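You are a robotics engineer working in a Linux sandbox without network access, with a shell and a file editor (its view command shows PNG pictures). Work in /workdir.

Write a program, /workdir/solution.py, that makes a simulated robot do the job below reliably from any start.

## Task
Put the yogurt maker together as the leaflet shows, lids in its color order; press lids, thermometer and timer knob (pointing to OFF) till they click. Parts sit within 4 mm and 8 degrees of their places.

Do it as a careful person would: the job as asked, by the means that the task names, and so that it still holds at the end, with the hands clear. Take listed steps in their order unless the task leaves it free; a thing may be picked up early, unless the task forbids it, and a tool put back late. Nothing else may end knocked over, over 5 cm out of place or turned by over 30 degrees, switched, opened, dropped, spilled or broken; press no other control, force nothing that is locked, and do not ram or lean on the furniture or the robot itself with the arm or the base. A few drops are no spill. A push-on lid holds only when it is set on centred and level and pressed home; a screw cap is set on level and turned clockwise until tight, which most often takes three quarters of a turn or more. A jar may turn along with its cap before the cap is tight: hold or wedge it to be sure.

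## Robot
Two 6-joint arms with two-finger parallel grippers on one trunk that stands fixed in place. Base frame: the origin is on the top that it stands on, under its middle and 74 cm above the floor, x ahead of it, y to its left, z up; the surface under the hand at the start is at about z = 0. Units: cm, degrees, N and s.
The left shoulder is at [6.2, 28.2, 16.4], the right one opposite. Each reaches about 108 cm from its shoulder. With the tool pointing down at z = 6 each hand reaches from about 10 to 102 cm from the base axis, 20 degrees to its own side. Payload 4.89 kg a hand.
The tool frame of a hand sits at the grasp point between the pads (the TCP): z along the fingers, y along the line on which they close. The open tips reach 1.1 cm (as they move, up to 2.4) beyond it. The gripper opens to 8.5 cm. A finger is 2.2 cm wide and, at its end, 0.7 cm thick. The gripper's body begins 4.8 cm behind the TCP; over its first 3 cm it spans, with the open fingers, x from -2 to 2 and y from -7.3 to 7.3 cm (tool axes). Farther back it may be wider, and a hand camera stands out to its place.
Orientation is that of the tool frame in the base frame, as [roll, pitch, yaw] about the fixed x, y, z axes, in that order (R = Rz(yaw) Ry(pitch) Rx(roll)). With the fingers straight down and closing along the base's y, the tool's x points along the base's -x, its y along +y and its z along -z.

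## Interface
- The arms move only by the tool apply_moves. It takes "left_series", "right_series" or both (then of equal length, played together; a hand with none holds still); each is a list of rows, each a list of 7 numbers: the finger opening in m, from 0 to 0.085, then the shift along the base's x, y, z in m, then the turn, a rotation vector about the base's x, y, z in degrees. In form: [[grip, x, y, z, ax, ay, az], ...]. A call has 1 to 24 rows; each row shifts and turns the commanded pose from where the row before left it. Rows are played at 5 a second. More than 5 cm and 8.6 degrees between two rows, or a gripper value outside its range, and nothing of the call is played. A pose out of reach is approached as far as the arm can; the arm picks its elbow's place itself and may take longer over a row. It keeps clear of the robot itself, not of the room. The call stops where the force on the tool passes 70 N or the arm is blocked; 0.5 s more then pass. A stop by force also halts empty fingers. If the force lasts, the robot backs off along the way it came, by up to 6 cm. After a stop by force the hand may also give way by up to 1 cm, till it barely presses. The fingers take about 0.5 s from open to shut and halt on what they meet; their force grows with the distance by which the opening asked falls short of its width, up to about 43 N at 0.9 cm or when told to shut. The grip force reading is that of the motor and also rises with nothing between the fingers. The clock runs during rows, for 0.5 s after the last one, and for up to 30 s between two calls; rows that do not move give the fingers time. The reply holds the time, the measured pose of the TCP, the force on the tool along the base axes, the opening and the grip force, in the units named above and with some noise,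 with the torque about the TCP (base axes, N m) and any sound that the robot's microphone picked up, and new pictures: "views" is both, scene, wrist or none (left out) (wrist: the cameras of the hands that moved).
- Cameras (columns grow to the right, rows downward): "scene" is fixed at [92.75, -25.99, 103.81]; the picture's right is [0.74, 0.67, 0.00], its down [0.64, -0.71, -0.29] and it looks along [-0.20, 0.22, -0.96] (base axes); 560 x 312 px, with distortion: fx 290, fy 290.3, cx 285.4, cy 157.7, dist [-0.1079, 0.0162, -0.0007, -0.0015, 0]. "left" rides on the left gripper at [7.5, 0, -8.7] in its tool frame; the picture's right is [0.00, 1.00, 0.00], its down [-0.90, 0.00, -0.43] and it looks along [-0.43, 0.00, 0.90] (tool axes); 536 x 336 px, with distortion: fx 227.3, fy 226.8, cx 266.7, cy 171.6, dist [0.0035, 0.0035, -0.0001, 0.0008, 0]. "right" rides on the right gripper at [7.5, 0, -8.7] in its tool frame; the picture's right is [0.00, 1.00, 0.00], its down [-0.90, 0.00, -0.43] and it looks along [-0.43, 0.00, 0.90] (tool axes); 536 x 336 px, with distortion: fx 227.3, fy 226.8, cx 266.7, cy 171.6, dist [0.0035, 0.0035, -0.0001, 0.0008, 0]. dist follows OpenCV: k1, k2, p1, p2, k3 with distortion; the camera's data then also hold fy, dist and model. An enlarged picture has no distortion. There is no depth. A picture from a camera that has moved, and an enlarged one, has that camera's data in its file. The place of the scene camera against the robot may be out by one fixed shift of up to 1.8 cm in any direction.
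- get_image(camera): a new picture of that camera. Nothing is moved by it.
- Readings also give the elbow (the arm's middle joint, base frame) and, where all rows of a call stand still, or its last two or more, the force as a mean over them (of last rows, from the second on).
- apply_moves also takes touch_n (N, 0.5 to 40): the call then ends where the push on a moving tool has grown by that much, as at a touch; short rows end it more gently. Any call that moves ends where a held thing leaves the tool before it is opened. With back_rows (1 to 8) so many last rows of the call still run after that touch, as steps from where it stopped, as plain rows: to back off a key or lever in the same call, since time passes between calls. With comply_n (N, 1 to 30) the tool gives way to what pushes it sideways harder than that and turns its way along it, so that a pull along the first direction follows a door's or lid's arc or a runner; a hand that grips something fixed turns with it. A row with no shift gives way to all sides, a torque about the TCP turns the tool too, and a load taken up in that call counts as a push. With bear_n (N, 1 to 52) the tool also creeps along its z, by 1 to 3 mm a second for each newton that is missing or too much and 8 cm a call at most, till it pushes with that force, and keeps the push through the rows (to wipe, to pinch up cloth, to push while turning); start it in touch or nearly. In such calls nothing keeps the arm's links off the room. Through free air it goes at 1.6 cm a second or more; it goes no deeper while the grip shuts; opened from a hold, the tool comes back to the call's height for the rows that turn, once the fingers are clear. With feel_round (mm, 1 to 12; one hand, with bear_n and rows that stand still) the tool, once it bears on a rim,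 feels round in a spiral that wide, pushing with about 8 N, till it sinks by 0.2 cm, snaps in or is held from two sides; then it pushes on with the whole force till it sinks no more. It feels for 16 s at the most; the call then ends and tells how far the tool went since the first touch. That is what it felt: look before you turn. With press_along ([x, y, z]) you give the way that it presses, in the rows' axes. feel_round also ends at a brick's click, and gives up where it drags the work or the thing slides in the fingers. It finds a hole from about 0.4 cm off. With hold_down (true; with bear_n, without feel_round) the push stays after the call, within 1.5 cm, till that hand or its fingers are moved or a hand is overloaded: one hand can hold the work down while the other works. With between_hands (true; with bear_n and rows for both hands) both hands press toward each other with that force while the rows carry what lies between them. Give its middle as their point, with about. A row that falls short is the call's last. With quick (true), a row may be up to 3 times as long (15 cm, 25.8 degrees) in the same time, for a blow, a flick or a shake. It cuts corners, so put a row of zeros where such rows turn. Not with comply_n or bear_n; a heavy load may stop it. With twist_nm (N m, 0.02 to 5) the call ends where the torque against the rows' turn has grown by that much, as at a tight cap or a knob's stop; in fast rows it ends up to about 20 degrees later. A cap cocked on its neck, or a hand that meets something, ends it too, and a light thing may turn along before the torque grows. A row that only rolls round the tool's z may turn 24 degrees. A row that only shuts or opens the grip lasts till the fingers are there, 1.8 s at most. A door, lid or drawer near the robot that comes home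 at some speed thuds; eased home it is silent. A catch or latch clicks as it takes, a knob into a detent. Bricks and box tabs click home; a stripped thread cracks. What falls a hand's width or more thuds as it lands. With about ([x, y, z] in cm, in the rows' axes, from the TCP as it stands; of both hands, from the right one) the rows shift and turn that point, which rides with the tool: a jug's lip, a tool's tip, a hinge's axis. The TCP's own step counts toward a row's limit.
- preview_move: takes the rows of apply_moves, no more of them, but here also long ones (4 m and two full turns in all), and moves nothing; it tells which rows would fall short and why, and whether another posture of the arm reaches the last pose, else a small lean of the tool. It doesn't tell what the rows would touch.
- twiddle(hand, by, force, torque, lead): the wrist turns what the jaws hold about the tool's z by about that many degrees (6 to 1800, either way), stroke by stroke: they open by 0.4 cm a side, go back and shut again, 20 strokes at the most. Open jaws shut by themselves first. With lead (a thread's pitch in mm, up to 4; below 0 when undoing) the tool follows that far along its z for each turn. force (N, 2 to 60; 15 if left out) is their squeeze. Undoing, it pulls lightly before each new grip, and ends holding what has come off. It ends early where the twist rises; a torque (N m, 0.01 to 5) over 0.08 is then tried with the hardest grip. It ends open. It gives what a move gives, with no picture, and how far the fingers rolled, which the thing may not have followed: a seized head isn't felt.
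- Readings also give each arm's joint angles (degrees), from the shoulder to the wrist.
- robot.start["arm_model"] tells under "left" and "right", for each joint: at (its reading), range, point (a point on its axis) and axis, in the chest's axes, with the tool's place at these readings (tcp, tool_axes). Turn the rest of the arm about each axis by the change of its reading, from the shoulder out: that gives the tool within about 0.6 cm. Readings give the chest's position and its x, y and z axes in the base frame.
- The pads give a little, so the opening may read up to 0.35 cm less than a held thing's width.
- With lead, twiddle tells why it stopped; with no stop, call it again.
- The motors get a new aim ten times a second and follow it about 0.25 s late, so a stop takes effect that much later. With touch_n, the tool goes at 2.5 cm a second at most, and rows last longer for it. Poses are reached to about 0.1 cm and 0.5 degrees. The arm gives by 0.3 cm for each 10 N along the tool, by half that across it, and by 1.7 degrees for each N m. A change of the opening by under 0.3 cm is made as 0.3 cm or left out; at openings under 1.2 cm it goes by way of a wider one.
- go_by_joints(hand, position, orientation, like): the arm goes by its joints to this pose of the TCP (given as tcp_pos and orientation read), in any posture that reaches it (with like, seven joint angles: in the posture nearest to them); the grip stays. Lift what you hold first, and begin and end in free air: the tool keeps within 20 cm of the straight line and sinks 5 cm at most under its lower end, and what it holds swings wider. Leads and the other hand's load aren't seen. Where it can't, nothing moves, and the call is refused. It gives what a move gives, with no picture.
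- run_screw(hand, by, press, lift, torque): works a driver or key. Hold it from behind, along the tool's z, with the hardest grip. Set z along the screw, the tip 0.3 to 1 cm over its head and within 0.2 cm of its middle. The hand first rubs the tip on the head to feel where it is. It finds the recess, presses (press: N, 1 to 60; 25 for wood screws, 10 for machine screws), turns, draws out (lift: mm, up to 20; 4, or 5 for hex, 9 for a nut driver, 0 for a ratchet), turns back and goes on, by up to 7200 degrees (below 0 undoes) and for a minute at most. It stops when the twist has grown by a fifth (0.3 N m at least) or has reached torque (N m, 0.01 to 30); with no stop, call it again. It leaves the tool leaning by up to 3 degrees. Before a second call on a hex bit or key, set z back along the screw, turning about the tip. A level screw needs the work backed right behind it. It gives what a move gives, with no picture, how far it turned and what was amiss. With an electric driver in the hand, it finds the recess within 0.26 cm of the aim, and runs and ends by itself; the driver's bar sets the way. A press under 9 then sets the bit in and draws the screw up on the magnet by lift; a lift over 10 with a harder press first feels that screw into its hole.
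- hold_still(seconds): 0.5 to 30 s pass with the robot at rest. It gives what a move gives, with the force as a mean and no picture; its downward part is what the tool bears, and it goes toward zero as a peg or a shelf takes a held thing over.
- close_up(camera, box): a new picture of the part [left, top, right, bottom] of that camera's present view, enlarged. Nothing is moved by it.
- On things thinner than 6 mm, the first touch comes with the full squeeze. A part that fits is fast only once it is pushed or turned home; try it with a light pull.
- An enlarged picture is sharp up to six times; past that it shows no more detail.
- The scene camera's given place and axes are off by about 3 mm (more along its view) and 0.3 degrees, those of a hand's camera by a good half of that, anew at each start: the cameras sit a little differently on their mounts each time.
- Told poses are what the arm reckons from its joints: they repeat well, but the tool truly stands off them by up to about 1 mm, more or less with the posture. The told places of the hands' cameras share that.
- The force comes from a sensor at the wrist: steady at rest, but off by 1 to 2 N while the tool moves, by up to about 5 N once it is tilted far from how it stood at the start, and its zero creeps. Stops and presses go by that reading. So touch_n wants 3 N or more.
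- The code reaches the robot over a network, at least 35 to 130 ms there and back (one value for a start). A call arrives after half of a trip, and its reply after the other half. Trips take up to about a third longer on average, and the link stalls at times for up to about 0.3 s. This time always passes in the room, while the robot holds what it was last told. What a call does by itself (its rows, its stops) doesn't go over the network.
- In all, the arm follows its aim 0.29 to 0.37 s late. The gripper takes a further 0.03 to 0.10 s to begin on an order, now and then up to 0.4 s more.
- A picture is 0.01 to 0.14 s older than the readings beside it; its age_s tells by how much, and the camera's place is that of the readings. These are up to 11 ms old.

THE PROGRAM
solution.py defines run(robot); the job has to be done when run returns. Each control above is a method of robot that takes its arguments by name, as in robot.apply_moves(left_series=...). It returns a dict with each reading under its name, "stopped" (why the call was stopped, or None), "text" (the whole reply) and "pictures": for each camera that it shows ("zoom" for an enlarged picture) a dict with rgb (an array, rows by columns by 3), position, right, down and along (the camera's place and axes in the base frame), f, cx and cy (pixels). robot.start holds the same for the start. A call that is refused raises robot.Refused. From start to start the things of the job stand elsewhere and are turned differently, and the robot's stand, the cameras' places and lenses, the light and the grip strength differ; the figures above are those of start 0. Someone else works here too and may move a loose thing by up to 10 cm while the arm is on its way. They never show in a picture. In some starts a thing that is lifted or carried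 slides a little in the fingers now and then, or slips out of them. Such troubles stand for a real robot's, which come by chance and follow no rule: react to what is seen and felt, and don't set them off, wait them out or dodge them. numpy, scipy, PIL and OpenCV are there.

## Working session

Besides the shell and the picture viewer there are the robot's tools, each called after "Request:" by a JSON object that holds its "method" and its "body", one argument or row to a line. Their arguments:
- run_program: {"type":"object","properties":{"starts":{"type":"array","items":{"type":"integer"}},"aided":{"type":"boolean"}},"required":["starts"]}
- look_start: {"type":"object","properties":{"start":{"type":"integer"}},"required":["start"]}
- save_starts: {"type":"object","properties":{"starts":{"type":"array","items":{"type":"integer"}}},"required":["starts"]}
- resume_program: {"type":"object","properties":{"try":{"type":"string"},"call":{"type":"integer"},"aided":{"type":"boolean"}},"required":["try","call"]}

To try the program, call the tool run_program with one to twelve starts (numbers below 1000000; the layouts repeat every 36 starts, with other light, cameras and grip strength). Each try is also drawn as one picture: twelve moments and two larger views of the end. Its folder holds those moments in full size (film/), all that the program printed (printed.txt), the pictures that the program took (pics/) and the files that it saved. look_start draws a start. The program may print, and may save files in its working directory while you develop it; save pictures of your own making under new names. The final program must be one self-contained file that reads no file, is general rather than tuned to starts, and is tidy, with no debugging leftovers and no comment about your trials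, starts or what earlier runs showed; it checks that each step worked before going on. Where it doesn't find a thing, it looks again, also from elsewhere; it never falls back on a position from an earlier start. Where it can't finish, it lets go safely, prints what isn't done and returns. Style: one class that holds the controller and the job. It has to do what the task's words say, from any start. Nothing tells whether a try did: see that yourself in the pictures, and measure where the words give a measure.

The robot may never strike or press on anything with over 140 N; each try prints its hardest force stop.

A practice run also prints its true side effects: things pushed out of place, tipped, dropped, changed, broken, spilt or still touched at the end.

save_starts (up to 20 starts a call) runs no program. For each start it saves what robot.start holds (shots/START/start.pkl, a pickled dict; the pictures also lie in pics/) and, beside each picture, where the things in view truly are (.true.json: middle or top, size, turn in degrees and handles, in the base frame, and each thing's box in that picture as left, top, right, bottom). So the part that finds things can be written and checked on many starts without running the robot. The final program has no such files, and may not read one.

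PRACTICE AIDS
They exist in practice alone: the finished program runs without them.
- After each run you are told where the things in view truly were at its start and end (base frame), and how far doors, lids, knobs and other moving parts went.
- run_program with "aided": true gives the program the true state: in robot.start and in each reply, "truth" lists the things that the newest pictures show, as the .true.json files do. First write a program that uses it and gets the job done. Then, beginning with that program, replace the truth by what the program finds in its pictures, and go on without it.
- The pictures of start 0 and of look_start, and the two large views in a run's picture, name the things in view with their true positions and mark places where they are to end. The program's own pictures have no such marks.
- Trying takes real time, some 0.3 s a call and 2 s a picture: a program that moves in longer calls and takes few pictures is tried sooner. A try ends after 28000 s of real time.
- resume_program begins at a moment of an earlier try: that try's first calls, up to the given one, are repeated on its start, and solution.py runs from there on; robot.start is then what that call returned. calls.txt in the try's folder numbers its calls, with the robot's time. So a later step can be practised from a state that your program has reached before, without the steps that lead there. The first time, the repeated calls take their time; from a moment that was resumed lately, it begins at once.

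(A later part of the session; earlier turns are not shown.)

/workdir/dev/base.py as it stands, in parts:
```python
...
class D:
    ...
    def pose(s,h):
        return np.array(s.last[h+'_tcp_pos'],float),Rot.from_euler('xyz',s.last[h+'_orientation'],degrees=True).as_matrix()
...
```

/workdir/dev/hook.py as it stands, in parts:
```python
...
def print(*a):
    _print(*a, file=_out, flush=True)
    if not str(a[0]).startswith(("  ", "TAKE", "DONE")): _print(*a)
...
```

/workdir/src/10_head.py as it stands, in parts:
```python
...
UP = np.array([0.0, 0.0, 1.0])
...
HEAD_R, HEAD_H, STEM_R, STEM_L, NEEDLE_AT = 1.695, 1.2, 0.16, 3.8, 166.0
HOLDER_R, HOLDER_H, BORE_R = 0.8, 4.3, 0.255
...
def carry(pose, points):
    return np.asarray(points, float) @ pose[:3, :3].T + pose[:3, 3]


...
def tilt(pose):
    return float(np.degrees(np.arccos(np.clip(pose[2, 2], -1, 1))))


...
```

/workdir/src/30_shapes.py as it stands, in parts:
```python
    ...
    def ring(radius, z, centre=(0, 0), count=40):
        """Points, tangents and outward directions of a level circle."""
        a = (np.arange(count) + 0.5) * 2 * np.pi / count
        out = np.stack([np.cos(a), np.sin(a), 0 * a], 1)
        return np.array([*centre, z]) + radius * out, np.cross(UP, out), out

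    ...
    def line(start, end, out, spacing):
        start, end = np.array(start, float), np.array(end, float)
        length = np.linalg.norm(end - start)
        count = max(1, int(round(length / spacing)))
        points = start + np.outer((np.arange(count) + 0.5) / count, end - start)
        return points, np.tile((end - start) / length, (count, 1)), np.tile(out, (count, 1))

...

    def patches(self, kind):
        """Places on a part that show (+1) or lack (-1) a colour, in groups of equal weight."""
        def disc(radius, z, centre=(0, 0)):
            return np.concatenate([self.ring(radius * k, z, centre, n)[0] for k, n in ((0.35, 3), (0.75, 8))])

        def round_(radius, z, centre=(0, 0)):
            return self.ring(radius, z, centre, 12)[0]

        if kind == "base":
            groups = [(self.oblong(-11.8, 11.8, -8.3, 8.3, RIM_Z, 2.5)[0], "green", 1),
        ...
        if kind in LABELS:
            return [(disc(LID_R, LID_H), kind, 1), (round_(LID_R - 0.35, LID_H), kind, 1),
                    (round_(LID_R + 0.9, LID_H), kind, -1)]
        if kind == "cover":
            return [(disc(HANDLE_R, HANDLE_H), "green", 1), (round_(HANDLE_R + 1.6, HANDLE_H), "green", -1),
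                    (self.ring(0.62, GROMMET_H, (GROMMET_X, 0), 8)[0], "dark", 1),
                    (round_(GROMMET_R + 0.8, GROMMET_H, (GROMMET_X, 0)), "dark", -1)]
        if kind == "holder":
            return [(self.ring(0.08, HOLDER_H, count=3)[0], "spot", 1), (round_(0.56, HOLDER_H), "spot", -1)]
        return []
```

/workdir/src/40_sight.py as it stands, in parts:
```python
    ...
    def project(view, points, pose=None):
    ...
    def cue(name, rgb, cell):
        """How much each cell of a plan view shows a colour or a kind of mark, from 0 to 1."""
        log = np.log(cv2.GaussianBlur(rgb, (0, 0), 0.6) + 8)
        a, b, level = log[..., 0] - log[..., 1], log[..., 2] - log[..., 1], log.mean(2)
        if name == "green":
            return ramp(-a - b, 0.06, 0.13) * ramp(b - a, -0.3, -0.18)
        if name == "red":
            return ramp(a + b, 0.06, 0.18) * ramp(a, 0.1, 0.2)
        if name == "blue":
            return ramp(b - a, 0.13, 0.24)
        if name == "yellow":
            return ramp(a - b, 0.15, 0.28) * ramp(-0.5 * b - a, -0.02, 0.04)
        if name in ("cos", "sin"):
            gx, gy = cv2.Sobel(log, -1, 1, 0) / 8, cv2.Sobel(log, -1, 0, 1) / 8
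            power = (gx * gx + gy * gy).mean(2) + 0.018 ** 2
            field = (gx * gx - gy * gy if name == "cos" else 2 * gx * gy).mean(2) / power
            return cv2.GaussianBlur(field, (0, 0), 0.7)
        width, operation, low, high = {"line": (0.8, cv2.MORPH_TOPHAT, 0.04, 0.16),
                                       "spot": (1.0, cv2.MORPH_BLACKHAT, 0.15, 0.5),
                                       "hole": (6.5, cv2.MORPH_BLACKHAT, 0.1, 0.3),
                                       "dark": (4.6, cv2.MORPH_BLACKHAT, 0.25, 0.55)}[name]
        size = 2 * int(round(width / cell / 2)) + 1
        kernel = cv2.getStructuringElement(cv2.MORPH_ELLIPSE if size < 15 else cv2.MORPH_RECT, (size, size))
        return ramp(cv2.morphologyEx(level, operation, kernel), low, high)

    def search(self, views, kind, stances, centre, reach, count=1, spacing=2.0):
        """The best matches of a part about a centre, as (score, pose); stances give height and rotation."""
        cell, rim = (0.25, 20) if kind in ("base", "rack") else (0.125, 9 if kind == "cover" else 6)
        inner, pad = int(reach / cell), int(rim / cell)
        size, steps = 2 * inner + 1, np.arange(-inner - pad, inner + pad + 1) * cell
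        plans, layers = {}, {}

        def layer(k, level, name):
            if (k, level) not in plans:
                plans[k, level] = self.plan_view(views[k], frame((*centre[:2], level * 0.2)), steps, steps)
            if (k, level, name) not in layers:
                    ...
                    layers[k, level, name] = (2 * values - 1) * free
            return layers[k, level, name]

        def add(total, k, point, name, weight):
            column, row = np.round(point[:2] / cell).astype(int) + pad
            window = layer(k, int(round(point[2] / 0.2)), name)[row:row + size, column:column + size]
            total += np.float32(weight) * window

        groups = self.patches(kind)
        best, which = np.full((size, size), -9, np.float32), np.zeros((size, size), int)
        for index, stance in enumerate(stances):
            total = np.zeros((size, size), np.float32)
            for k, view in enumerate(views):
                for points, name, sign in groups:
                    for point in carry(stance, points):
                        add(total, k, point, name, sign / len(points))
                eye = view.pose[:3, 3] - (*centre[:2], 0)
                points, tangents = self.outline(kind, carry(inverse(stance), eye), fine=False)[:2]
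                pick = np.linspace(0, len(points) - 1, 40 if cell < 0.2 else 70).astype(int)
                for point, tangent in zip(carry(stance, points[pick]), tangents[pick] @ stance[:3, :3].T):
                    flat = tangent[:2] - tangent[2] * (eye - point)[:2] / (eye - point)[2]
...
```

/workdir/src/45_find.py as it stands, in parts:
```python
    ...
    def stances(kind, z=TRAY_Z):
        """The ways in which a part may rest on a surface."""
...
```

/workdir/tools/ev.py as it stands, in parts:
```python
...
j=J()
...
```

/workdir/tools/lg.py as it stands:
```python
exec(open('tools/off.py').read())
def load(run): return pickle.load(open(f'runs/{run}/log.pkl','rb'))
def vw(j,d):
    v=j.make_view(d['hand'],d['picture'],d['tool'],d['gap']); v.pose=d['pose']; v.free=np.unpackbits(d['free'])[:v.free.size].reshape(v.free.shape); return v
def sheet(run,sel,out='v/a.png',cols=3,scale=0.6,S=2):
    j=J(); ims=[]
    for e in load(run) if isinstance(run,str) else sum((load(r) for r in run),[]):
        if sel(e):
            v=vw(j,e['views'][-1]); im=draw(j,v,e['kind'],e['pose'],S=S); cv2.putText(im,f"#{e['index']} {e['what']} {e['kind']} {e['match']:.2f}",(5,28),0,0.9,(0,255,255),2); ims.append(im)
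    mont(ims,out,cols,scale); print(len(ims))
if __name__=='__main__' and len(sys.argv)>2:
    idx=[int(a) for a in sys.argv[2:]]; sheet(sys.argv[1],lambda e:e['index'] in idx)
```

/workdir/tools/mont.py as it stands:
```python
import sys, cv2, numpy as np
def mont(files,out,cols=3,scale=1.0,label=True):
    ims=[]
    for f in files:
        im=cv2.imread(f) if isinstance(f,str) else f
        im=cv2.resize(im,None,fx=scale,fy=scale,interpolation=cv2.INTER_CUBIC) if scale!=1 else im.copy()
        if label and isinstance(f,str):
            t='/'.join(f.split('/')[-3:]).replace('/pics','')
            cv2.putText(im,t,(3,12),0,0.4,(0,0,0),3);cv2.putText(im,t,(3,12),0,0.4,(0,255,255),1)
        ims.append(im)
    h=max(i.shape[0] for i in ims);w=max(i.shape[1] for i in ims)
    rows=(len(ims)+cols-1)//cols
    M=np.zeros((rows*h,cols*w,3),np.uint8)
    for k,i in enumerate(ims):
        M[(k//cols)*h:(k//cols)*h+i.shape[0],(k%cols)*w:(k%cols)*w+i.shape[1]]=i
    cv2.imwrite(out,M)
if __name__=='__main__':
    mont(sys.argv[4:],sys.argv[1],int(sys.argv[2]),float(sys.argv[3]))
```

```bash
cd /workdir && cat tools/t10.py tools/off.py; time python3 tools/t10.py 2>&1 | tail -70
```

```text
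exec(open('tools/ev.py').read())
cal=pickle.load(open('v/cal.pkl','rb'))
C=[]
for s in STARTS:
    D=data(s); t=[t for t in D['truth'] if 'thermo' in t['name']][0]
    for tag in ('thermo','tray'):
        for v in views(j,D,tag,'left'):
            if s in cal and 'left' in cal[s]: v.pose=v.told@cal[s]['left']
            C.append((f'{s}{tag}',v,t))
for r in ('015_start1','015_start35'):
    seen=set()
    for e in load(r):
        if e['kind']=='thermometer' and e['what']=='sight' and e['index'] not in seen: seen.add(e['index']); C.append((f"{r[9:]}#{e['index']}",vw(j,e['views'][-1]),e['true']))
if __name__=='__main__':
  for name,v,t in C:
    if 'tray' in name: continue
    t0=time.time(); c=np.array(t['centre']); F=j.search([v],'thermometer',j.stances('thermometer'),c[:2]+(.5,-.5),4,5,0.6); t1=time.time()
    fits=[j.examine(v,'thermometer',p) for _,p in F]
    print(name,t['tilt'],f'{t1-t0:.1f}s',' | '.join(f"{sc:.2f} m{f.match:.2f} e{np.linalg.norm(carry(f.pose,(0,0,-2.5))-c):.1f}" for (sc,_),f in zip(F,fits)), f"s{fits[0].seen:.2f}")
import sys,pickle,time,glob; sys.path.insert(0,'tools')
from mont import mont
src=open('src/10_head.py').read()+"class J:\n    def __init__(self): self.mount={'left':np.eye(4),'right':np.eye(4)}\n"+open('src/30_shapes.py').read()+open('src/40_sight.py').read()+open('src/45_find.py').read()
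exec(src)
np.set_printoptions(precision=2,suppress=True,linewidth=200)
STARTS=[0,1,2,9,11,12,14,19,21,26,30,35]
def data(s): return pickle.load(open(glob.glob(f'runs/007_start{s}/data.pkl')[0],'rb'))
def views(j,D,tag,hand=None):
    return [j.make_view(e['hand'],e['pic'],frame(e['pos'],turn('xyz',e['ori'])),e['gap']) for e in D['log'] if e['tag']==tag and hand in (None,e['hand'])]
def true(D,name):
    out=[]
    for t in D['truth']:
        if name in t['name']:
            T=frame((*t['centre'][:2],t['foot_top_z'][0]),yaw=t['yaw'])
            out.append(T@frame((0,2.15,0)) if 'base' in name else T)
    return out
def err(a,b): return np.array([*(a[:3,3]-b[:3,3]),wrap(heading(a[:3,0])-heading(b[:3,0]))])
def draw(j,v,kind,pose,S=2,im=None,reach=0.12):
    if im is None:
        im=cv2.resize((v.rgb[:,:,::-1]*(0.6+0.4*v.free[...,None])).astype(np.uint8),None,fx=S,fy=S,interpolation=cv2.INTER_CUBIC)
    t=j.trace(v,kind,pose,reach); q=j.project(v,carry(pose,t.points))
    for p,tr,o,se in zip(q,t.trust,t.offset,t.seen):
        if se: cv2.circle(im,tuple(int(round(c)) for c in (p+.5)*S-.5),1,(0,255,0) if tr>.5 and abs(o)<max(1,.06*t.scale) else (255,0,255),-1)
    return im
def crop(j,v,pose,im,S=2,w=200):
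    c=(j.project(v,pose[:3,3])*S).astype(int); im=cv2.copyMakeBorder(im,w,w,w,w,0); c=np.clip(c,0,[im.shape[1]-2*w,im.shape[0]-2*w]); return im[c[1]:c[1]+2*w,c[0]:c[0]+2*w]
0thermo 90 0.3s 0.58 m0.60 e3.3 | 0.56 m0.56 e3.3 | 0.55 m0.46 e2.6 | 0.55 m0.49 e3.1 | 0.54 m0.83 e0.2 s1.00
0thermo 90 0.3s 0.63 m0.42 e2.7 | 0.62 m0.41 e3.0 | 0.58 m0.60 e2.7 | 0.57 m0.50 e2.2 | 0.56 m0.38 e3.2 s1.00
0thermo 90 0.3s 0.59 m0.57 e3.4 | 0.56 m0.58 e3.4 | 0.55 m0.36 e2.1 | 0.53 m0.52 e6.3 | 0.53 m0.52 e1.5 s1.00
1thermo 90 0.3s 0.57 m0.44 e3.7 | 0.53 m0.91 e0.2 | 0.53 m0.42 e4.1 | 0.52 m0.66 e1.2 | 0.49 m0.56 e1.3 s1.00
1thermo 90 0.3s 0.59 m0.68 e0.4 | 0.56 m0.03 e4.0 | 0.53 m0.04 e3.5 | 0.48 m0.02 e4.3 | 0.48 m0.02 e3.7 s1.00
1thermo 90 0.3s 0.58 m0.87 e0.1 | 0.56 m0.66 e0.9 | 0.53 m0.53 e0.9 | 0.51 m0.35 e3.6 | 0.46 m0.13 e3.2 s1.00
2thermo 90 0.3s 0.55 m0.36 e4.2 | 0.53 m0.49 e3.3 | 0.53 m0.49 e3.9 | 0.52 m0.50 e4.0 | 0.52 m0.32 e4.3 s1.00
2thermo 90 0.3s 0.54 m0.09 e4.0 | 0.53 m0.11 e5.1 | 0.48 m0.01 e4.1 | 0.47 m0.47 e1.0 | 0.47 m0.01 e4.1 s1.00
2thermo 90 0.3s 0.59 m0.69 e0.5 | 0.47 m0.30 e2.2 | 0.47 m0.24 e2.2 | 0.47 m0.41 e1.2 | 0.46 m0.54 e1.2 s1.00
9thermo 90 0.3s 0.60 m0.27 e4.5 | 0.58 m0.55 e4.6 | 0.56 m0.42 e2.5 | 0.55 m0.51 e4.7 | 0.54 m0.37 e4.3 s1.00
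9thermo 90 0.3s 0.60 m0.39 e4.6 | 0.58 m0.46 e1.1 | 0.57 m0.32 e1.7 | 0.56 m0.62 e0.2 | 0.56 m0.54 e3.9 s1.00
9thermo 90 0.3s 0.66 m0.69 e0.3 | 0.55 m0.46 e3.1 | 0.53 m0.48 e2.3 | 0.52 m0.44 e0.8 | 0.49 m0.45 e0.3 s1.00
11thermo 90 0.3s 0.61 m0.83 e0.1 | 0.57 m0.24 e2.9 | 0.56 m0.46 e2.7 | 0.54 m0.51 e1.2 | 0.53 m0.05 e5.2 s1.00
11thermo 90 0.3s 0.55 m0.36 e2.6 | 0.53 m0.13 e2.6 | 0.53 m0.54 e1.2 | 0.53 m0.48 e0.6 | 0.51 m0.55 e1.2 s1.00
11thermo 90 0.3s 0.57 m0.58 e0.4 | 0.54 m0.28 e1.2 | 0.54 m0.50 e0.4 | 0.52 m0.38 e4.3 | 0.51 m0.55 e0.5 s1.00
12thermo 90 0.3s 0.57 m0.39 e2.3 | 0.57 m0.78 e0.3 | 0.56 m0.19 e3.4 | 0.55 m0.39 e3.9 | 0.54 m0.30 e4.1 s1.00
12thermo 90 0.3s 0.61 m0.38 e4.0 | 0.58 m0.50 e4.5 | 0.56 m0.57 e4.1 | 0.56 m0.44 e1.9 | 0.55 m0.10 e3.3 s1.00
12thermo 90 0.3s 0.58 m0.67 e0.3 | 0.53 m0.31 e4.3 | 0.52 m0.42 e1.3 | 0.52 m0.24 e2.1 | 0.51 m0.37 e4.6 s1.00
14thermo 90 0.3s 0.59 m0.84 e0.3 | 0.54 m0.36 e3.0 | 0.53 m0.54 e0.6 | 0.52 m0.41 e2.6 | 0.52 m0.33 e1.9 s1.00
14thermo 90 0.3s 0.60 m0.80 e0.2 | 0.56 m0.00 e4.1 | 0.53 m0.00 e4.2 | 0.51 m0.09 e4.5 | 0.48 m0.00 e4.4 s1.00
14thermo 90 0.3s 0.60 m0.24 e1.4 | 0.51 m0.33 e3.0 | 0.50 m0.45 e4.0 | 0.49 m0.82 e0.0 | 0.48 m0.38 e4.0 s1.00
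19thermo 90 0.3s 0.65 m0.42 e2.8 | 0.61 m0.51 e1.5 | 0.59 m0.50 e2.5 | 0.58 m0.53 e3.9 | 0.57 m0.72 e2.0 s1.00
19thermo 90 0.3s 0.62 m0.35 e3.7 | 0.60 m0.42 e4.4 | 0.58 m0.59 e3.2 | 0.57 m0.40 e0.9 | 0.55 m0.13 e3.2 s1.00
19thermo 90 0.3s 0.60 m0.45 e3.6 | 0.57 m0.54 e4.0 | 0.55 m0.70 e0.1 | 0.55 m0.63 e2.6 | 0.54 m0.46 e6.2 s1.00
21thermo 90 0.3s 0.54 m0.50 e1.5 | 0.53 m0.42 e4.2 | 0.52 m0.81 e0.1 | 0.51 m0.42 e1.4 | 0.50 m0.48 e1.4 s1.00
21thermo 90 0.3s 0.64 m0.57 e1.1 | 0.56 m0.49 e0.7 | 0.54 m0.52 e1.1 | 0.52 m0.07 e3.3 | 0.51 m0.09 e3.7 s1.00
21thermo 90 0.3s 0.58 m0.85 e0.1 | 0.51 m0.85 e0.1 | 0.48 m0.34 e2.7 | 0.46 m0.43 e2.8 | 0.45 m0.46 e3.0 s1.00
26thermo 90 0.3s 0.62 m0.82 e0.2 | 0.59 m0.63 e3.5 | 0.59 m0.48 e2.5 | 0.57 m0.54 e2.4 | 0.55 m0.63 e3.5 s1.00
26thermo 90 0.3s 0.63 m0.39 e3.5 | 0.58 m0.59 e2.8 | 0.58 m0.42 e3.4 | 0.54 m0.59 e2.7 | 0.54 m0.33 e3.6 s1.00
26thermo 90 0.3s 0.59 m0.60 e3.5 | 0.56 m0.40 e2.0 | 0.55 m0.49 e1.0 | 0.55 m0.42 e1.4 | 0.54 m0.46 e6.0 s1.00
30thermo 90 0.3s 0.56 m0.62 e1.5 | 0.56 m0.26 e2.5 | 0.52 m0.11 e5.8 | 0.50 m0.01 e5.8 | 0.49 m0.25 e3.9 s1.00
30thermo 90 0.2s 0.57 m0.75 e0.2 | 0.55 m0.03 e3.9 | 0.53 m0.51 e0.3 | 0.53 m0.11 e3.4 | 0.50 m0.46 e1.3 s1.00
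30thermo 90 0.2s 0.52 m0.54 e2.6 | 0.51 m0.60 e1.1 | 0.51 m0.73 e0.2 | 0.49 m0.48 e4.3 | 0.49 m0.58 e1.5 s1.00
35thermo 144 0.3s 0.61 m0.83 e0.2 | 0.55 m0.15 e1.5 | 0.46 m0.28 e3.2 | 0.44 m0.48 e2.6 | 0.44 m0.46 e1.1 s1.00
35thermo 144 0.2s 0.82 m0.90 e0.4 | 0.64 m0.24 e0.9 | 0.60 m0.16 e1.0 | 0.60 m0.37 e2.2 | 0.53 m0.58 e1.7 s1.00
35thermo 144 0.2s 0.60 m0.80 e0.1 | 0.48 m0.42 e3.0 | 0.46 m0.28 e2.8 | 0.44 m0.44 e0.7 | 0.44 m0.78 e0.1 s1.00
1#124 90 0.2s 0.53 m0.86 e0.2 | 0.49 m0.44 e4.9 | 0.47 m0.58 e1.8 | 0.46 m0.25 e3.5 | 0.45 m0.63 e1.5 s1.00
1#126 90 0.2s 0.61 m0.82 e0.1 | 0.47 m0.39 e4.4 | 0.45 m0.18 e3.6 | 0.44 m0.44 e2.7 | 0.43 m0.63 e1.6 s1.00
35#124 145 0.2s 0.61 m0.95 e0.2 | 0.57 m0.12 e1.5 | 0.47 m0.69 e0.3 | 0.47 m0.31 e3.2 | 0.45 m0.95 e0.2 s1.00
35#127 145 0.2s 0.58 m0.92 e0.2 | 0.55 m0.13 e1.4 | 0.46 m0.25 e3.0 | 0.45 m0.91 e0.2 | 0.43 m0.24 e3.2 s1.00
35#131 90 0.2s 0.55 m0.62 e1.4 | 0.49 m0.32 e1.7 | 0.48 m0.64 e0.8 | 0.43 m0.96 e0.2 | 0.42 m0.32 e1.6 s1.00
real	0m19.282s
user	0m29.670s
sys	0m0.268s
```

```bash
cd /workdir && cat tools/ev.py tools/mont.py; cat > tools/t11.py <<'E'
exec(open('tools/t10.py').read().split("if __name__")[0])
ims=[]
sel=[c for c in C if 'tray' not in c[0]]
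for name,v,t in sel[int(sys.argv[1]):int(sys.argv[2])]:
    c=np.array(t['centre']); p=j.project(v,c); d=np.linalg.norm(v.pose[:3,3]-c); w=int(5*v.focal[0]/d)
    im=cv2.copyMakeBorder(v.rgb[:,:,::-1].astype(np.uint8),w,w,w,w,0); x,y=p.astype(int)
    im=cv2.resize(im[y:y+2*w,x:x+2*w],(260,260),interpolation=cv2.INTER_CUBIC)
    cv2.putText(im,f'{name} {v.focal[0]/d:.0f}px/cm',(3,14),0,.45,(0,0,255),1); ims.append(im)
while len(ims)%6: ims.append(ims[0]*0)
cv2.imwrite('v/a.png',np.vstack([np.hstack(ims[i:i+6]) for i in range(0,len(ims),6)]))
E
python3 tools/t11.py 0 24
```

```text
exec(open('tools/lg.py').read().split("if __name__")[0])
RACK_TINT="green"
j=J()
OFF={"base":(0,-2.15,2.85),"rack":(0,0,2.3),"jar":(0,0,3.4),"cover":(0,0,3.85),"thermometer":(0,0,-2.5),"knob":(0,0,.8)}
def tp(e):
    t=e['true']; T=frame(t['centre'],yaw=t['yaw'])@frame(-np.array(OFF.get(e['kind'],(0,0,.62))))
    for z in (0,.5,2.2,5.0,8.1,5.9):
        if abs(T[2,3]-z)<0.12 and e['what'] not in ('check_load','in hand'): T[2,3]=z
    if e['kind']=='rack' and abs(wrap(heading(T[:3,0])-heading(e['pose'][:3,0])))>90: T=T@frame(yaw=180)
    return T
def entries(runs,sel):
    out=[]
    for r in runs:
        seen=set()
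        for e in load(r):
            if e['true'] and e['true']['tilt']<1 and sel(e) and (e['index'],e['kind']) not in seen and apart(tp(e),e['pose'])<1: e['run']=r; out.append(e); seen.add((e['index'],e['kind']))
    return out
RUNS=['011_start3','011_start4','012_start0','012_start5','012_start15','012_start35']
def evaluate(E,fr,tag,pert=0.3,show=False):
    rng=np.random.default_rng(1); R=[];t0=time.time()
    for e in E:
        v=vw(j,e['views'][-1]); T=tp(e); ax=v.tool[:3,:3]
        g=frame((*rng.uniform(-pert,pert,2),0))@T@frame(yaw=rng.uniform(-1,1)*fr[5]*.4)
        f=j.refine([v],e['kind'],g,fr,ax); e['fit']=f
        rv=Rotation.from_matrix(f.pose[:3,:3]@T[:3,:3].T).as_rotvec(degrees=True)@ax
        c=np.array(OFF.get(e['kind'],(0,0,.62)))*(e['kind']!='base')
        R.append([*((carry(f.pose,c)-carry(T,c))@ax),*rv,f.match,f.seen])
        if show: print(e['run'],e['index'],e['what'],np.array(R[-1]))
    R=np.array(R); print(f'{tag:22s} n{len(R)} mean',R.mean(0),'sd',R.std(0)[:6],'max',np.abs(R).max(0)[:6],f'minmatch {R[:,6].min():.2f} {(time.time()-t0)/len(R):.2f}s')
    return R
import sys, cv2, numpy as np
def mont(files,out,cols=3,scale=1.0,label=True):
    ims=[]
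    for f in files:
        im=cv2.imread(f) if isinstance(f,str) else f
        im=cv2.resize(im,None,fx=scale,fy=scale,interpolation=cv2.INTER_CUBIC) if scale!=1 else im.copy()
        if label and isinstance(f,str):
            t='/'.join(f.split('/')[-3:]).replace('/pics','')
            cv2.putText(im,t,(3,12),0,0.4,(0,0,0),3);cv2.putText(im,t,(3,12),0,0.4,(0,255,255),1)
        ims.append(im)
    h=max(i.shape[0] for i in ims);w=max(i.shape[1] for i in ims)
    rows=(len(ims)+cols-1)//cols
    M=np.zeros((rows*h,cols*w,3),np.uint8)
    for k,i in enumerate(ims):
        M[(k//cols)*h:(k//cols)*h+i.shape[0],(k%cols)*w:(k%cols)*w+i.shape[1]]=i
    cv2.imwrite(out,M)
if __name__=='__main__':
    mont(sys.argv[4:],sys.argv[1],int(sys.argv[2]),float(sys.argv[3]))
```

View /workdir/v/a.png

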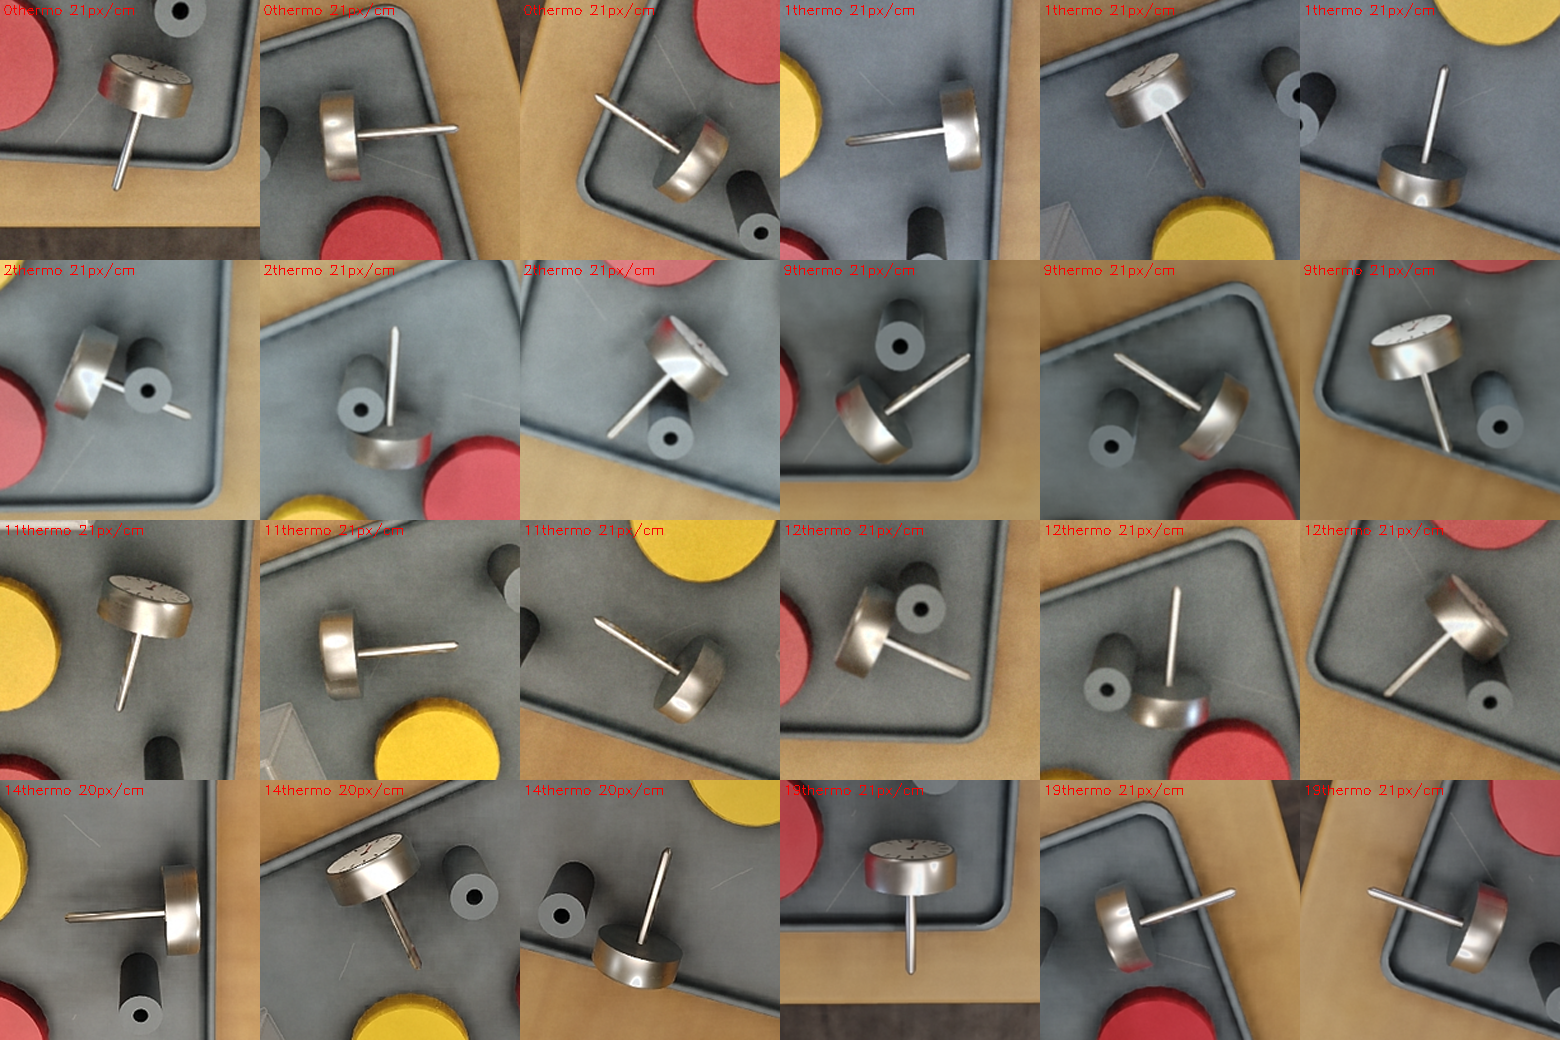

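```bash
cd /workdir && python3 - <<'E'
import re
p='src/30_shapes.py'; s=open(p).read()
s=s.replace('''    def patches(self, kind):
        """Places on a part that show (+1) or lack (-1) a colour, in groups of equal weight."""''','''    def patches(self, kind, stance):
        """Places on a part that show (+1) or lack (-1) a colour, in groups of equal weight."""''')
s=s.replace('''            return [(self.ring(0.08, HOLDER_H, count=3)[0], "spot", 1), (round_(0.56, HOLDER_H), "spot", -1)]
        return []
''','''            return [(self.ring(0.08, HOLDER_H, count=3)[0], "spot", 1), (round_(0.56, HOLDER_H), "spot", -1)]
        if tilt(stance) < 15:
            return [(disc(HEAD_R, 0), "pale", 1), (round_(HEAD_R + 0.8, 0), "pale", -1)]
        stem = self.line(-(HEAD_H + 0.4) * UP, -(HEAD_H + STEM_L - 0.1) * UP, UP, 0.25)[0]
        beside = [stem[::2] + (0, y, 0) for y in (-0.5, 0.5)] + [stem[:8] - STEM_L * UP]
        return [(stem, "rod", 1), (np.concatenate(beside), "rod", -1)]
''')
open(p,'w').write(s)
p='src/40_sight.py'; s=open(p).read()
s=s.replace('''                                       "spot": (1.0,''','''                                       "rod": (0.8, cv2.MORPH_TOPHAT, 0.1, 0.5),
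                                       "pale": (4.6, cv2.MORPH_TOPHAT, 0.1, 0.4),
                                       "spot": (1.0,''')
s=s.replace('''        groups = self.patches(kind)
        best, which''','''        best, which''')
s=s.replace('''            total = np.zeros((size, size), np.float32)
            for k, view''','''            groups, total = self.patches(kind, stance), np.zeros((size, size), np.float32)
            for k, view''')
open(p,'w').write(s)
E
python3 tools/t10.py 2>&1 | tail -70
```

```text
Traceback (most recent call last):
  File "/workdir/tools/t10.py", line 17, in <module>
    t0=time.time(); c=np.array(t['centre']); F=j.search([v],'thermometer',j.stances('thermometer'),c[:2]+(.5,-.5),4,5,0.6); t1=time.time()
                                               ~~~~~~~~^^^^^^^^^^^^^^^^^^^^^^^^^^^^^^^^^^^^^^^^^^^^^^^^^^^^^^^^^^^^^^^^^^^
  File "<string>", line 403, in search
  File "<string>", line 395, in add
ValueError: operands could not be broadcast together with shapes (65,65) (65,0) (65,65) 
```

```bash
cd /workdir && sed -i 's/(0.125, 9 if kind == "cover" else 6)/(0.125, 9 if kind in ("cover", "thermometer") else 6)/' src/40_sight.py && python3 tools/t10.py 2>&1 | tail -70
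```

```text
0thermo 90 0.4s 0.70 m0.53 e0.8 | 0.63 m0.49 e0.6 | 0.62 m0.57 e0.7 | 0.61 m0.58 e1.6 | 0.59 m0.38 e4.4 s1.00
0thermo 90 0.4s 0.84 m0.52 e0.8 | 0.79 m0.38 e0.5 | 0.76 m0.49 e0.4 | 0.74 m0.41 e1.2 | 0.73 m0.36 e1.2 s1.00
0thermo 90 0.4s 0.79 m0.57 e0.8 | 0.76 m0.51 e0.9 | 0.72 m0.77 e0.6 | 0.71 m0.46 e0.9 | 0.67 m0.60 e0.8 s1.00
1thermo 90 0.4s 0.75 m0.61 e1.7 | 0.67 m0.67 e0.6 | 0.66 m0.58 e1.1 | 0.65 m0.48 e1.6 | 0.60 m0.71 e0.6 s1.00
1thermo 90 0.4s 0.73 m0.09 e3.3 | 0.55 m0.03 e3.8 | 0.54 m0.36 e3.0 | 0.54 m0.09 e3.3 | 0.53 m0.08 e4.0 s1.00
1thermo 90 0.4s 0.83 m0.66 e0.9 | 0.83 m0.87 e0.1 | 0.72 m0.44 e2.1 | 0.72 m0.34 e1.4 | 0.70 m0.46 e1.2 s1.00
2thermo 90 0.4s 0.57 m0.37 e1.3 | 0.52 m0.35 e1.4 | 0.50 m0.31 e1.9 | 0.47 m0.38 e2.1 | 0.47 m0.37 e1.5 s1.00
2thermo 90 0.4s 0.69 m0.48 e1.5 | 0.69 m0.59 e0.3 | 0.67 m0.38 e1.1 | 0.66 m0.28 e1.3 | 0.66 m0.46 e0.3 s1.00
2thermo 90 0.4s 0.75 m0.69 e0.5 | 0.74 m0.44 e0.7 | 0.73 m0.26 e0.8 | 0.72 m0.58 e1.4 | 0.65 m0.46 e1.1 s1.00
9thermo 90 0.4s 0.83 m0.79 e0.3 | 0.79 m0.79 e0.3 | 0.76 m0.34 e1.4 | 0.76 m0.45 e1.4 | 0.75 m0.32 e0.7 s1.00
9thermo 90 0.4s 0.81 m0.62 e0.2 | 0.78 m0.39 e1.0 | 0.77 m0.54 e0.3 | 0.74 m0.30 e1.9 | 0.74 m0.37 e1.6 s1.00
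9thermo 90 0.4s 0.83 m0.69 e0.3 | 0.81 m0.46 e0.3 | 0.79 m0.38 e1.1 | 0.77 m0.23 e0.8 | 0.70 m0.31 e2.1 s1.00
11thermo 90 0.4s 0.76 m0.83 e0.1 | 0.68 m0.55 e0.7 | 0.68 m0.82 e0.1 | 0.67 m0.36 e1.4 | 0.67 m0.49 e1.0 s1.00
11thermo 90 0.4s 0.79 m0.54 e0.9 | 0.75 m0.39 e1.5 | 0.75 m0.36 e2.0 | 0.74 m0.39 e1.2 | 0.74 m0.57 e1.1 s1.00
11thermo 90 0.4s 0.81 m0.73 e0.7 | 0.79 m0.73 e0.7 | 0.75 m0.28 e1.2 | 0.70 m0.40 e1.5 | 0.69 m0.64 e1.1 s1.00
12thermo 90 0.4s 0.77 m0.42 e2.3 | 0.76 m0.62 e0.5 | 0.73 m0.43 e0.9 | 0.70 m0.41 e1.4 | 0.70 m0.60 e1.6 s1.00
12thermo 90 0.4s 0.79 m0.58 e0.6 | 0.76 m0.45 e0.8 | 0.75 m0.41 e1.1 | 0.75 m0.42 e1.6 | 0.74 m0.46 e1.4 s1.00
12thermo 90 0.4s 0.79 m0.67 e0.3 | 0.75 m0.45 e1.2 | 0.73 m0.35 e0.9 | 0.73 m0.38 e1.5 | 0.70 m0.48 e1.5 s1.00
14thermo 90 0.4s 0.74 m0.57 e0.8 | 0.73 m0.54 e1.2 | 0.73 m0.42 e0.8 | 0.71 m0.59 e1.5 | 0.70 m0.61 e0.6 s1.00
14thermo 90 0.4s 0.65 m0.00 e4.0 | 0.57 m0.29 e2.2 | 0.55 m0.29 e3.2 | 0.54 m0.27 e2.2 | 0.53 m0.31 e2.7 s1.00
14thermo 90 0.4s 0.82 m0.48 e1.1 | 0.80 m0.82 e0.0 | 0.77 m0.53 e0.9 | 0.76 m0.37 e1.5 | 0.75 m0.82 e0.0 s1.00
19thermo 90 0.4s 0.73 m0.57 e0.9 | 0.66 m0.50 e0.9 | 0.66 m0.72 e2.0 | 0.65 m0.83 e0.1 | 0.63 m0.27 e0.9 s1.00
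19thermo 90 0.4s 0.82 m0.63 e0.2 | 0.77 m0.46 e0.7 | 0.74 m0.42 e0.4 | 0.73 m0.59 e0.7 | 0.71 m0.43 e1.2 s1.00
19thermo 90 0.4s 0.76 m0.51 e0.4 | 0.72 m0.35 e0.4 | 0.69 m0.28 e0.7 | 0.66 m0.28 e1.1 | 0.66 m0.29 e0.9 s1.00
21thermo 90 0.4s 0.72 m0.50 e1.5 | 0.70 m0.42 e1.3 | 0.67 m0.61 e0.7 | 0.67 m0.63 e0.9 | 0.66 m0.48 e1.4 s1.00
21thermo 90 0.4s 0.81 m0.51 e1.1 | 0.77 m0.36 e1.0 | 0.75 m0.38 e1.3 | 0.73 m0.72 e0.3 | 0.70 m0.42 e1.3 s1.00
21thermo 90 0.4s 0.50 m0.86 e0.1 | 0.48 m0.43 e1.4 | 0.46 m0.38 e1.3 | 0.44 m0.51 e1.6 | 0.42 m0.20 e2.5 s1.00
26thermo 90 0.4s 0.66 m0.20 e0.5 | 0.65 m0.45 e0.5 | 0.63 m0.56 e0.9 | 0.62 m0.59 e0.8 | 0.61 m0.44 e1.4 s1.00
26thermo 90 0.4s 0.79 m0.72 e0.1 | 0.75 m0.33 e1.4 | 0.74 m0.51 e0.7 | 0.74 m0.32 e0.9 | 0.72 m0.42 e1.3 s1.00
26thermo 90 0.4s 0.82 m0.49 e1.3 | 0.73 m0.55 e0.9 | 0.71 m0.60 e1.5 | 0.70 m0.42 e1.0 | 0.69 m0.31 e0.6 s1.00
30thermo 90 0.4s 0.80 m0.59 e1.5 | 0.76 m0.46 e0.8 | 0.71 m0.40 e0.9 | 0.70 m0.45 e1.0 | 0.70 m0.62 e1.5 s1.00
30thermo 90 0.4s 0.74 m0.02 e3.5 | 0.63 m0.51 e1.3 | 0.62 m0.37 e1.1 | 0.58 m0.02 e4.2 | 0.55 m0.09 e4.4 s1.00
30thermo 90 0.4s 0.79 m0.59 e1.1 | 0.77 m0.58 e1.5 | 0.75 m0.50 e0.3 | 0.72 m0.42 e1.0 | 0.72 m0.41 e1.3 s1.00
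35thermo 144 0.4s 0.45 m0.42 e4.3 | 0.41 m0.04 e4.3 | 0.41 m0.47 e4.6 | 0.40 m0.11 e4.4 | 0.40 m0.42 e4.5 s1.00
35thermo 144 0.4s 0.55 m0.17 e1.1 | 0.48 m0.23 e0.9 | 0.46 m0.24 e0.9 | 0.42 m0.24 e0.9 | 0.42 m0.31 e1.0 s1.00
35thermo 144 0.4s 0.50 m0.09 e6.0 | 0.40 m0.02 e5.2 | 0.37 m0.09 e5.7 | 0.37 m0.03 e4.8 | 0.36 m0.28 e6.4 s0.98
1#124 90 0.4s 0.60 m0.48 e0.7 | 0.55 m0.65 e0.6 | 0.55 m0.57 e1.9 | 0.50 m0.66 e1.5 | 0.48 m0.15 e4.9 s1.00
1#126 90 0.4s 0.74 m0.52 e3.2 | 0.61 m0.43 e2.9 | 0.52 m0.13 e4.1 | 0.51 m0.45 e1.0 | 0.50 m0.45 e2.7 s1.00
35#124 145 0.4s 0.44 m0.04 e3.7 | 0.42 m0.32 e3.2 | 0.41 m0.05 e4.9 | 0.40 m0.08 e4.5 | 0.39 m0.26 e5.5 s1.00
35#127 145 0.4s 0.43 m0.12 e3.9 | 0.42 m0.15 e3.3 | 0.40 m0.27 e5.3 | 0.39 m0.08 e4.8 | 0.38 m0.41 e3.2 s1.00
35#131 90 0.4s 0.76 m0.62 e1.4 | 0.70 m0.64 e0.8 | 0.69 m0.54 e1.4 | 0.69 m0.60 e1.3 | 0.66 m0.37 e0.2 s1.00
```

```bash
cd /workdir && cat > tools/t12.py <<'E'
exec(open('tools/t10.py').read().split("if __name__")[0])
P=J.patches
def run(mode):
    if mode=='edge': J.patches=lambda s,k,st: []
    elif mode=='stem': J.patches=lambda s,k,st: P(s,k,st)[:1] if tilt(st)>15 else P(s,k,st)[:1]
    else: J.patches=P
    for s in STARTS:
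        out=[]
        for tag in ('tray','thermo'):
            V=[v for n,v,t in C if n==f'{s}{tag}']; t=[t for n,v,t in C if n==f'{s}{tag}'][0]; c=np.array(t['centre'])
            F=j.search(V,'thermometer',j.stances('thermometer'),c[:2]+((.5,-.5) if tag=='thermo' else (0,-8)),4 if tag=='thermo' else 18,3,0.6 if tag=='thermo' else 2.5)
            out.append(f'n{len(V)} '+' '.join(f"{sc:.2f}/e{np.linalg.norm(carry(p,(0,0,-2.5))-c):.1f}/{tilt(p):.0f}" for sc,p in F))
        print(mode,s,' || '.join(out))
for m in sys.argv[1:]: run(m)
E
python3 tools/t12.py edge stem all
```

```text
edge 0 n1 0.58/e26.0/90 0.58/e23.2/90 0.57/e2.5/145 || n3 0.49/e0.0/90 0.44/e3.2/90 0.43/e3.2/90
edge 1 n1 0.86/e18.9/0 0.56/e3.9/145 0.52/e20.2/68 || n3 0.54/e0.1/90 0.41/e4.5/180 0.38/e1.0/90
edge 2 n1 0.67/e23.9/145 0.59/e2.1/145 0.53/e3.5/0 || n3 0.46/e0.1/90 0.37/e0.1/90 0.34/e4.0/68
edge 9 n1 0.59/e1.5/145 0.51/e24.2/145 0.50/e23.0/0 || n3 0.55/e0.1/90 0.45/e0.1/90 0.44/e4.3/68
edge 11 n1 0.86/e18.1/0 0.61/e4.6/145 0.58/e3.0/145 || n3 0.48/e0.2/90 0.46/e0.1/90 0.44/e0.8/68
edge 12 n1 0.56/e1.7/145 0.56/e1.9/68 0.56/e25.9/90 || n3 0.53/e0.1/90 0.40/e4.0/90 0.39/e3.9/68
edge 14 n1 0.92/e20.3/0 0.58/e1.1/145 0.56/e21.0/68 || n3 0.53/e0.1/90 0.45/e1.0/145 0.38/e0.3/90
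edge 19 n1 0.56/e26.6/90 0.55/e23.9/90 0.52/e4.2/0 || n3 0.51/e0.1/90 0.43/e2.4/145 0.42/e3.7/90
edge 21 n1 0.87/e18.5/0 0.56/e5.1/145 0.53/e24.6/90 || n3 0.53/e0.1/90 0.42/e0.3/90 0.41/e0.1/90
edge 26 n1 0.55/e23.3/90 0.51/e26.4/90 0.50/e2.4/145 || n3 0.51/e0.1/90 0.45/e0.1/90 0.42/e3.4/90
edge 30 n1 0.90/e19.7/0 0.57/e0.1/90 0.55/e23.6/90 || n3 0.47/e0.1/90 0.37/e1.8/180 0.36/e0.3/90
edge 35 n1 0.53/e2.5/145 0.49/e12.8/145 0.48/e4.0/0 || n3 0.68/e0.1/145 0.43/e0.3/145 0.38/e0.1/145
stem 0 n1 0.72/e8.3/0 0.72/e21.6/0 0.72/e14.4/0 || n3 0.53/e2.8/0 0.52/e1.5/0 0.50/e1.7/0
stem 1 n1 0.73/e21.6/0 0.73/e8.8/0 0.72/e14.9/0 || n3 0.52/e4.3/0 0.50/e3.9/0 0.49/e4.7/0
stem 2 n1 0.74/e22.0/0 0.73/e7.4/0 0.71/e14.1/0 || n3 0.52/e4.2/0 0.50/e4.9/0 0.50/e3.1/0
stem 9 n1 0.75/e23.0/0 0.73/e12.1/0 0.73/e15.2/0 || n3 0.74/e0.1/90 0.57/e1.5/90 0.53/e4.9/0
stem 11 n1 0.74/e8.3/0 0.74/e22.0/0 0.73/e6.4/0 || n3 0.59/e0.1/90 0.53/e4.4/0 0.51/e0.5/90
stem 12 n1 0.74/e22.5/0 0.73/e8.1/0 0.72/e14.9/0 || n3 0.61/e0.1/90 0.56/e3.2/0 0.53/e1.3/90
stem 14 n1 0.77/e1.2/145 0.74/e8.4/0 0.74/e22.8/0 || n3 0.53/e6.3/0 0.52/e5.7/0 0.52/e4.3/0
stem 19 n1 0.72/e22.4/0 0.72/e9.1/0 0.72/e14.9/0 || n3 0.59/e0.0/90 0.54/e3.6/0 0.52/e4.9/0
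stem 21 n1 0.74/e23.7/0 0.73/e10.9/0 0.72/e16.2/0 || n3 0.54/e4.8/0 0.52/e4.3/0 0.50/e3.8/0
stem 26 n1 0.72/e22.0/0 0.71/e8.9/0 0.71/e14.6/0 || n3 0.55/e2.8/0 0.53/e2.2/0 0.53/e3.7/0
stem 30 n1 0.74/e7.9/0 0.74/e22.2/0 0.73/e8.0/0 || n3 0.55/e6.3/0 0.53/e3.7/0 0.52/e5.9/0
stem 35 n1 0.71/e13.2/0 0.71/e20.0/0 0.68/e26.1/0 || n3 0.53/e4.9/0 0.53/e3.9/0 0.50/e5.2/0
all 0 n1 0.58/e4.6/145 0.57/e12.9/0 0.55/e22.2/0 || n3 0.66/e0.1/90 0.64/e1.0/90 0.60/e1.5/90
all 1 n1 0.73/e1.2/145 0.64/e7.3/0 0.54/e14.5/180 || n3 0.58/e0.1/90 0.51/e0.8/90 0.47/e0.8/90
all 2 n1 0.62/e10.1/0 0.53/e22.4/0 0.48/e7.2/0 || n3 0.56/e0.1/90 0.45/e1.3/90 0.42/e0.8/90
all 9 n1 0.60/e11.8/0 0.52/e23.1/0 0.50/e3.6/0 || n3 0.81/e0.1/90 0.69/e1.5/90 0.67/e0.2/90
all 11 n1 0.63/e6.5/0 0.56/e2.0/0 0.54/e24.7/0 || n3 0.73/e0.2/90 0.70/e0.4/90 0.64/e1.2/90
all 12 n1 0.62/e11.4/0 0.56/e23.4/0 0.52/e2.1/0 || n3 0.73/e0.1/90 0.68/e1.3/90 0.65/e0.5/90
all 14 n1 0.81/e0.9/68 0.71/e1.0/90 0.69/e8.2/0 || n3 0.56/e0.1/90 0.52/e0.8/90 0.50/e1.3/90
all 19 n1 0.65/e13.7/0 0.58/e5.2/145 0.52/e22.9/0 || n3 0.73/e0.1/90 0.67/e0.5/90 0.66/e1.1/90
all 21 n1 0.64/e7.7/0 0.52/e24.0/0 0.51/e11.8/0 || n3 0.62/e0.1/90 0.54/e0.5/90 0.54/e0.8/90
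all 26 n1 0.66/e13.7/0 0.57/e5.7/145 0.51/e22.5/0 || n3 0.69/e0.1/90 0.62/e0.5/90 0.62/e1.5/90
all 30 n1 0.78/e1.0/145 0.74/e0.9/90 0.68/e7.5/0 || n3 0.56/e0.1/90 0.52/e1.0/90 0.50/e0.4/90
all 35 n1 0.58/e16.2/0 0.43/e5.7/145 0.40/e12.3/0 || n3 0.24/e3.4/68 0.24/e5.6/0 0.24/e3.9/68
```

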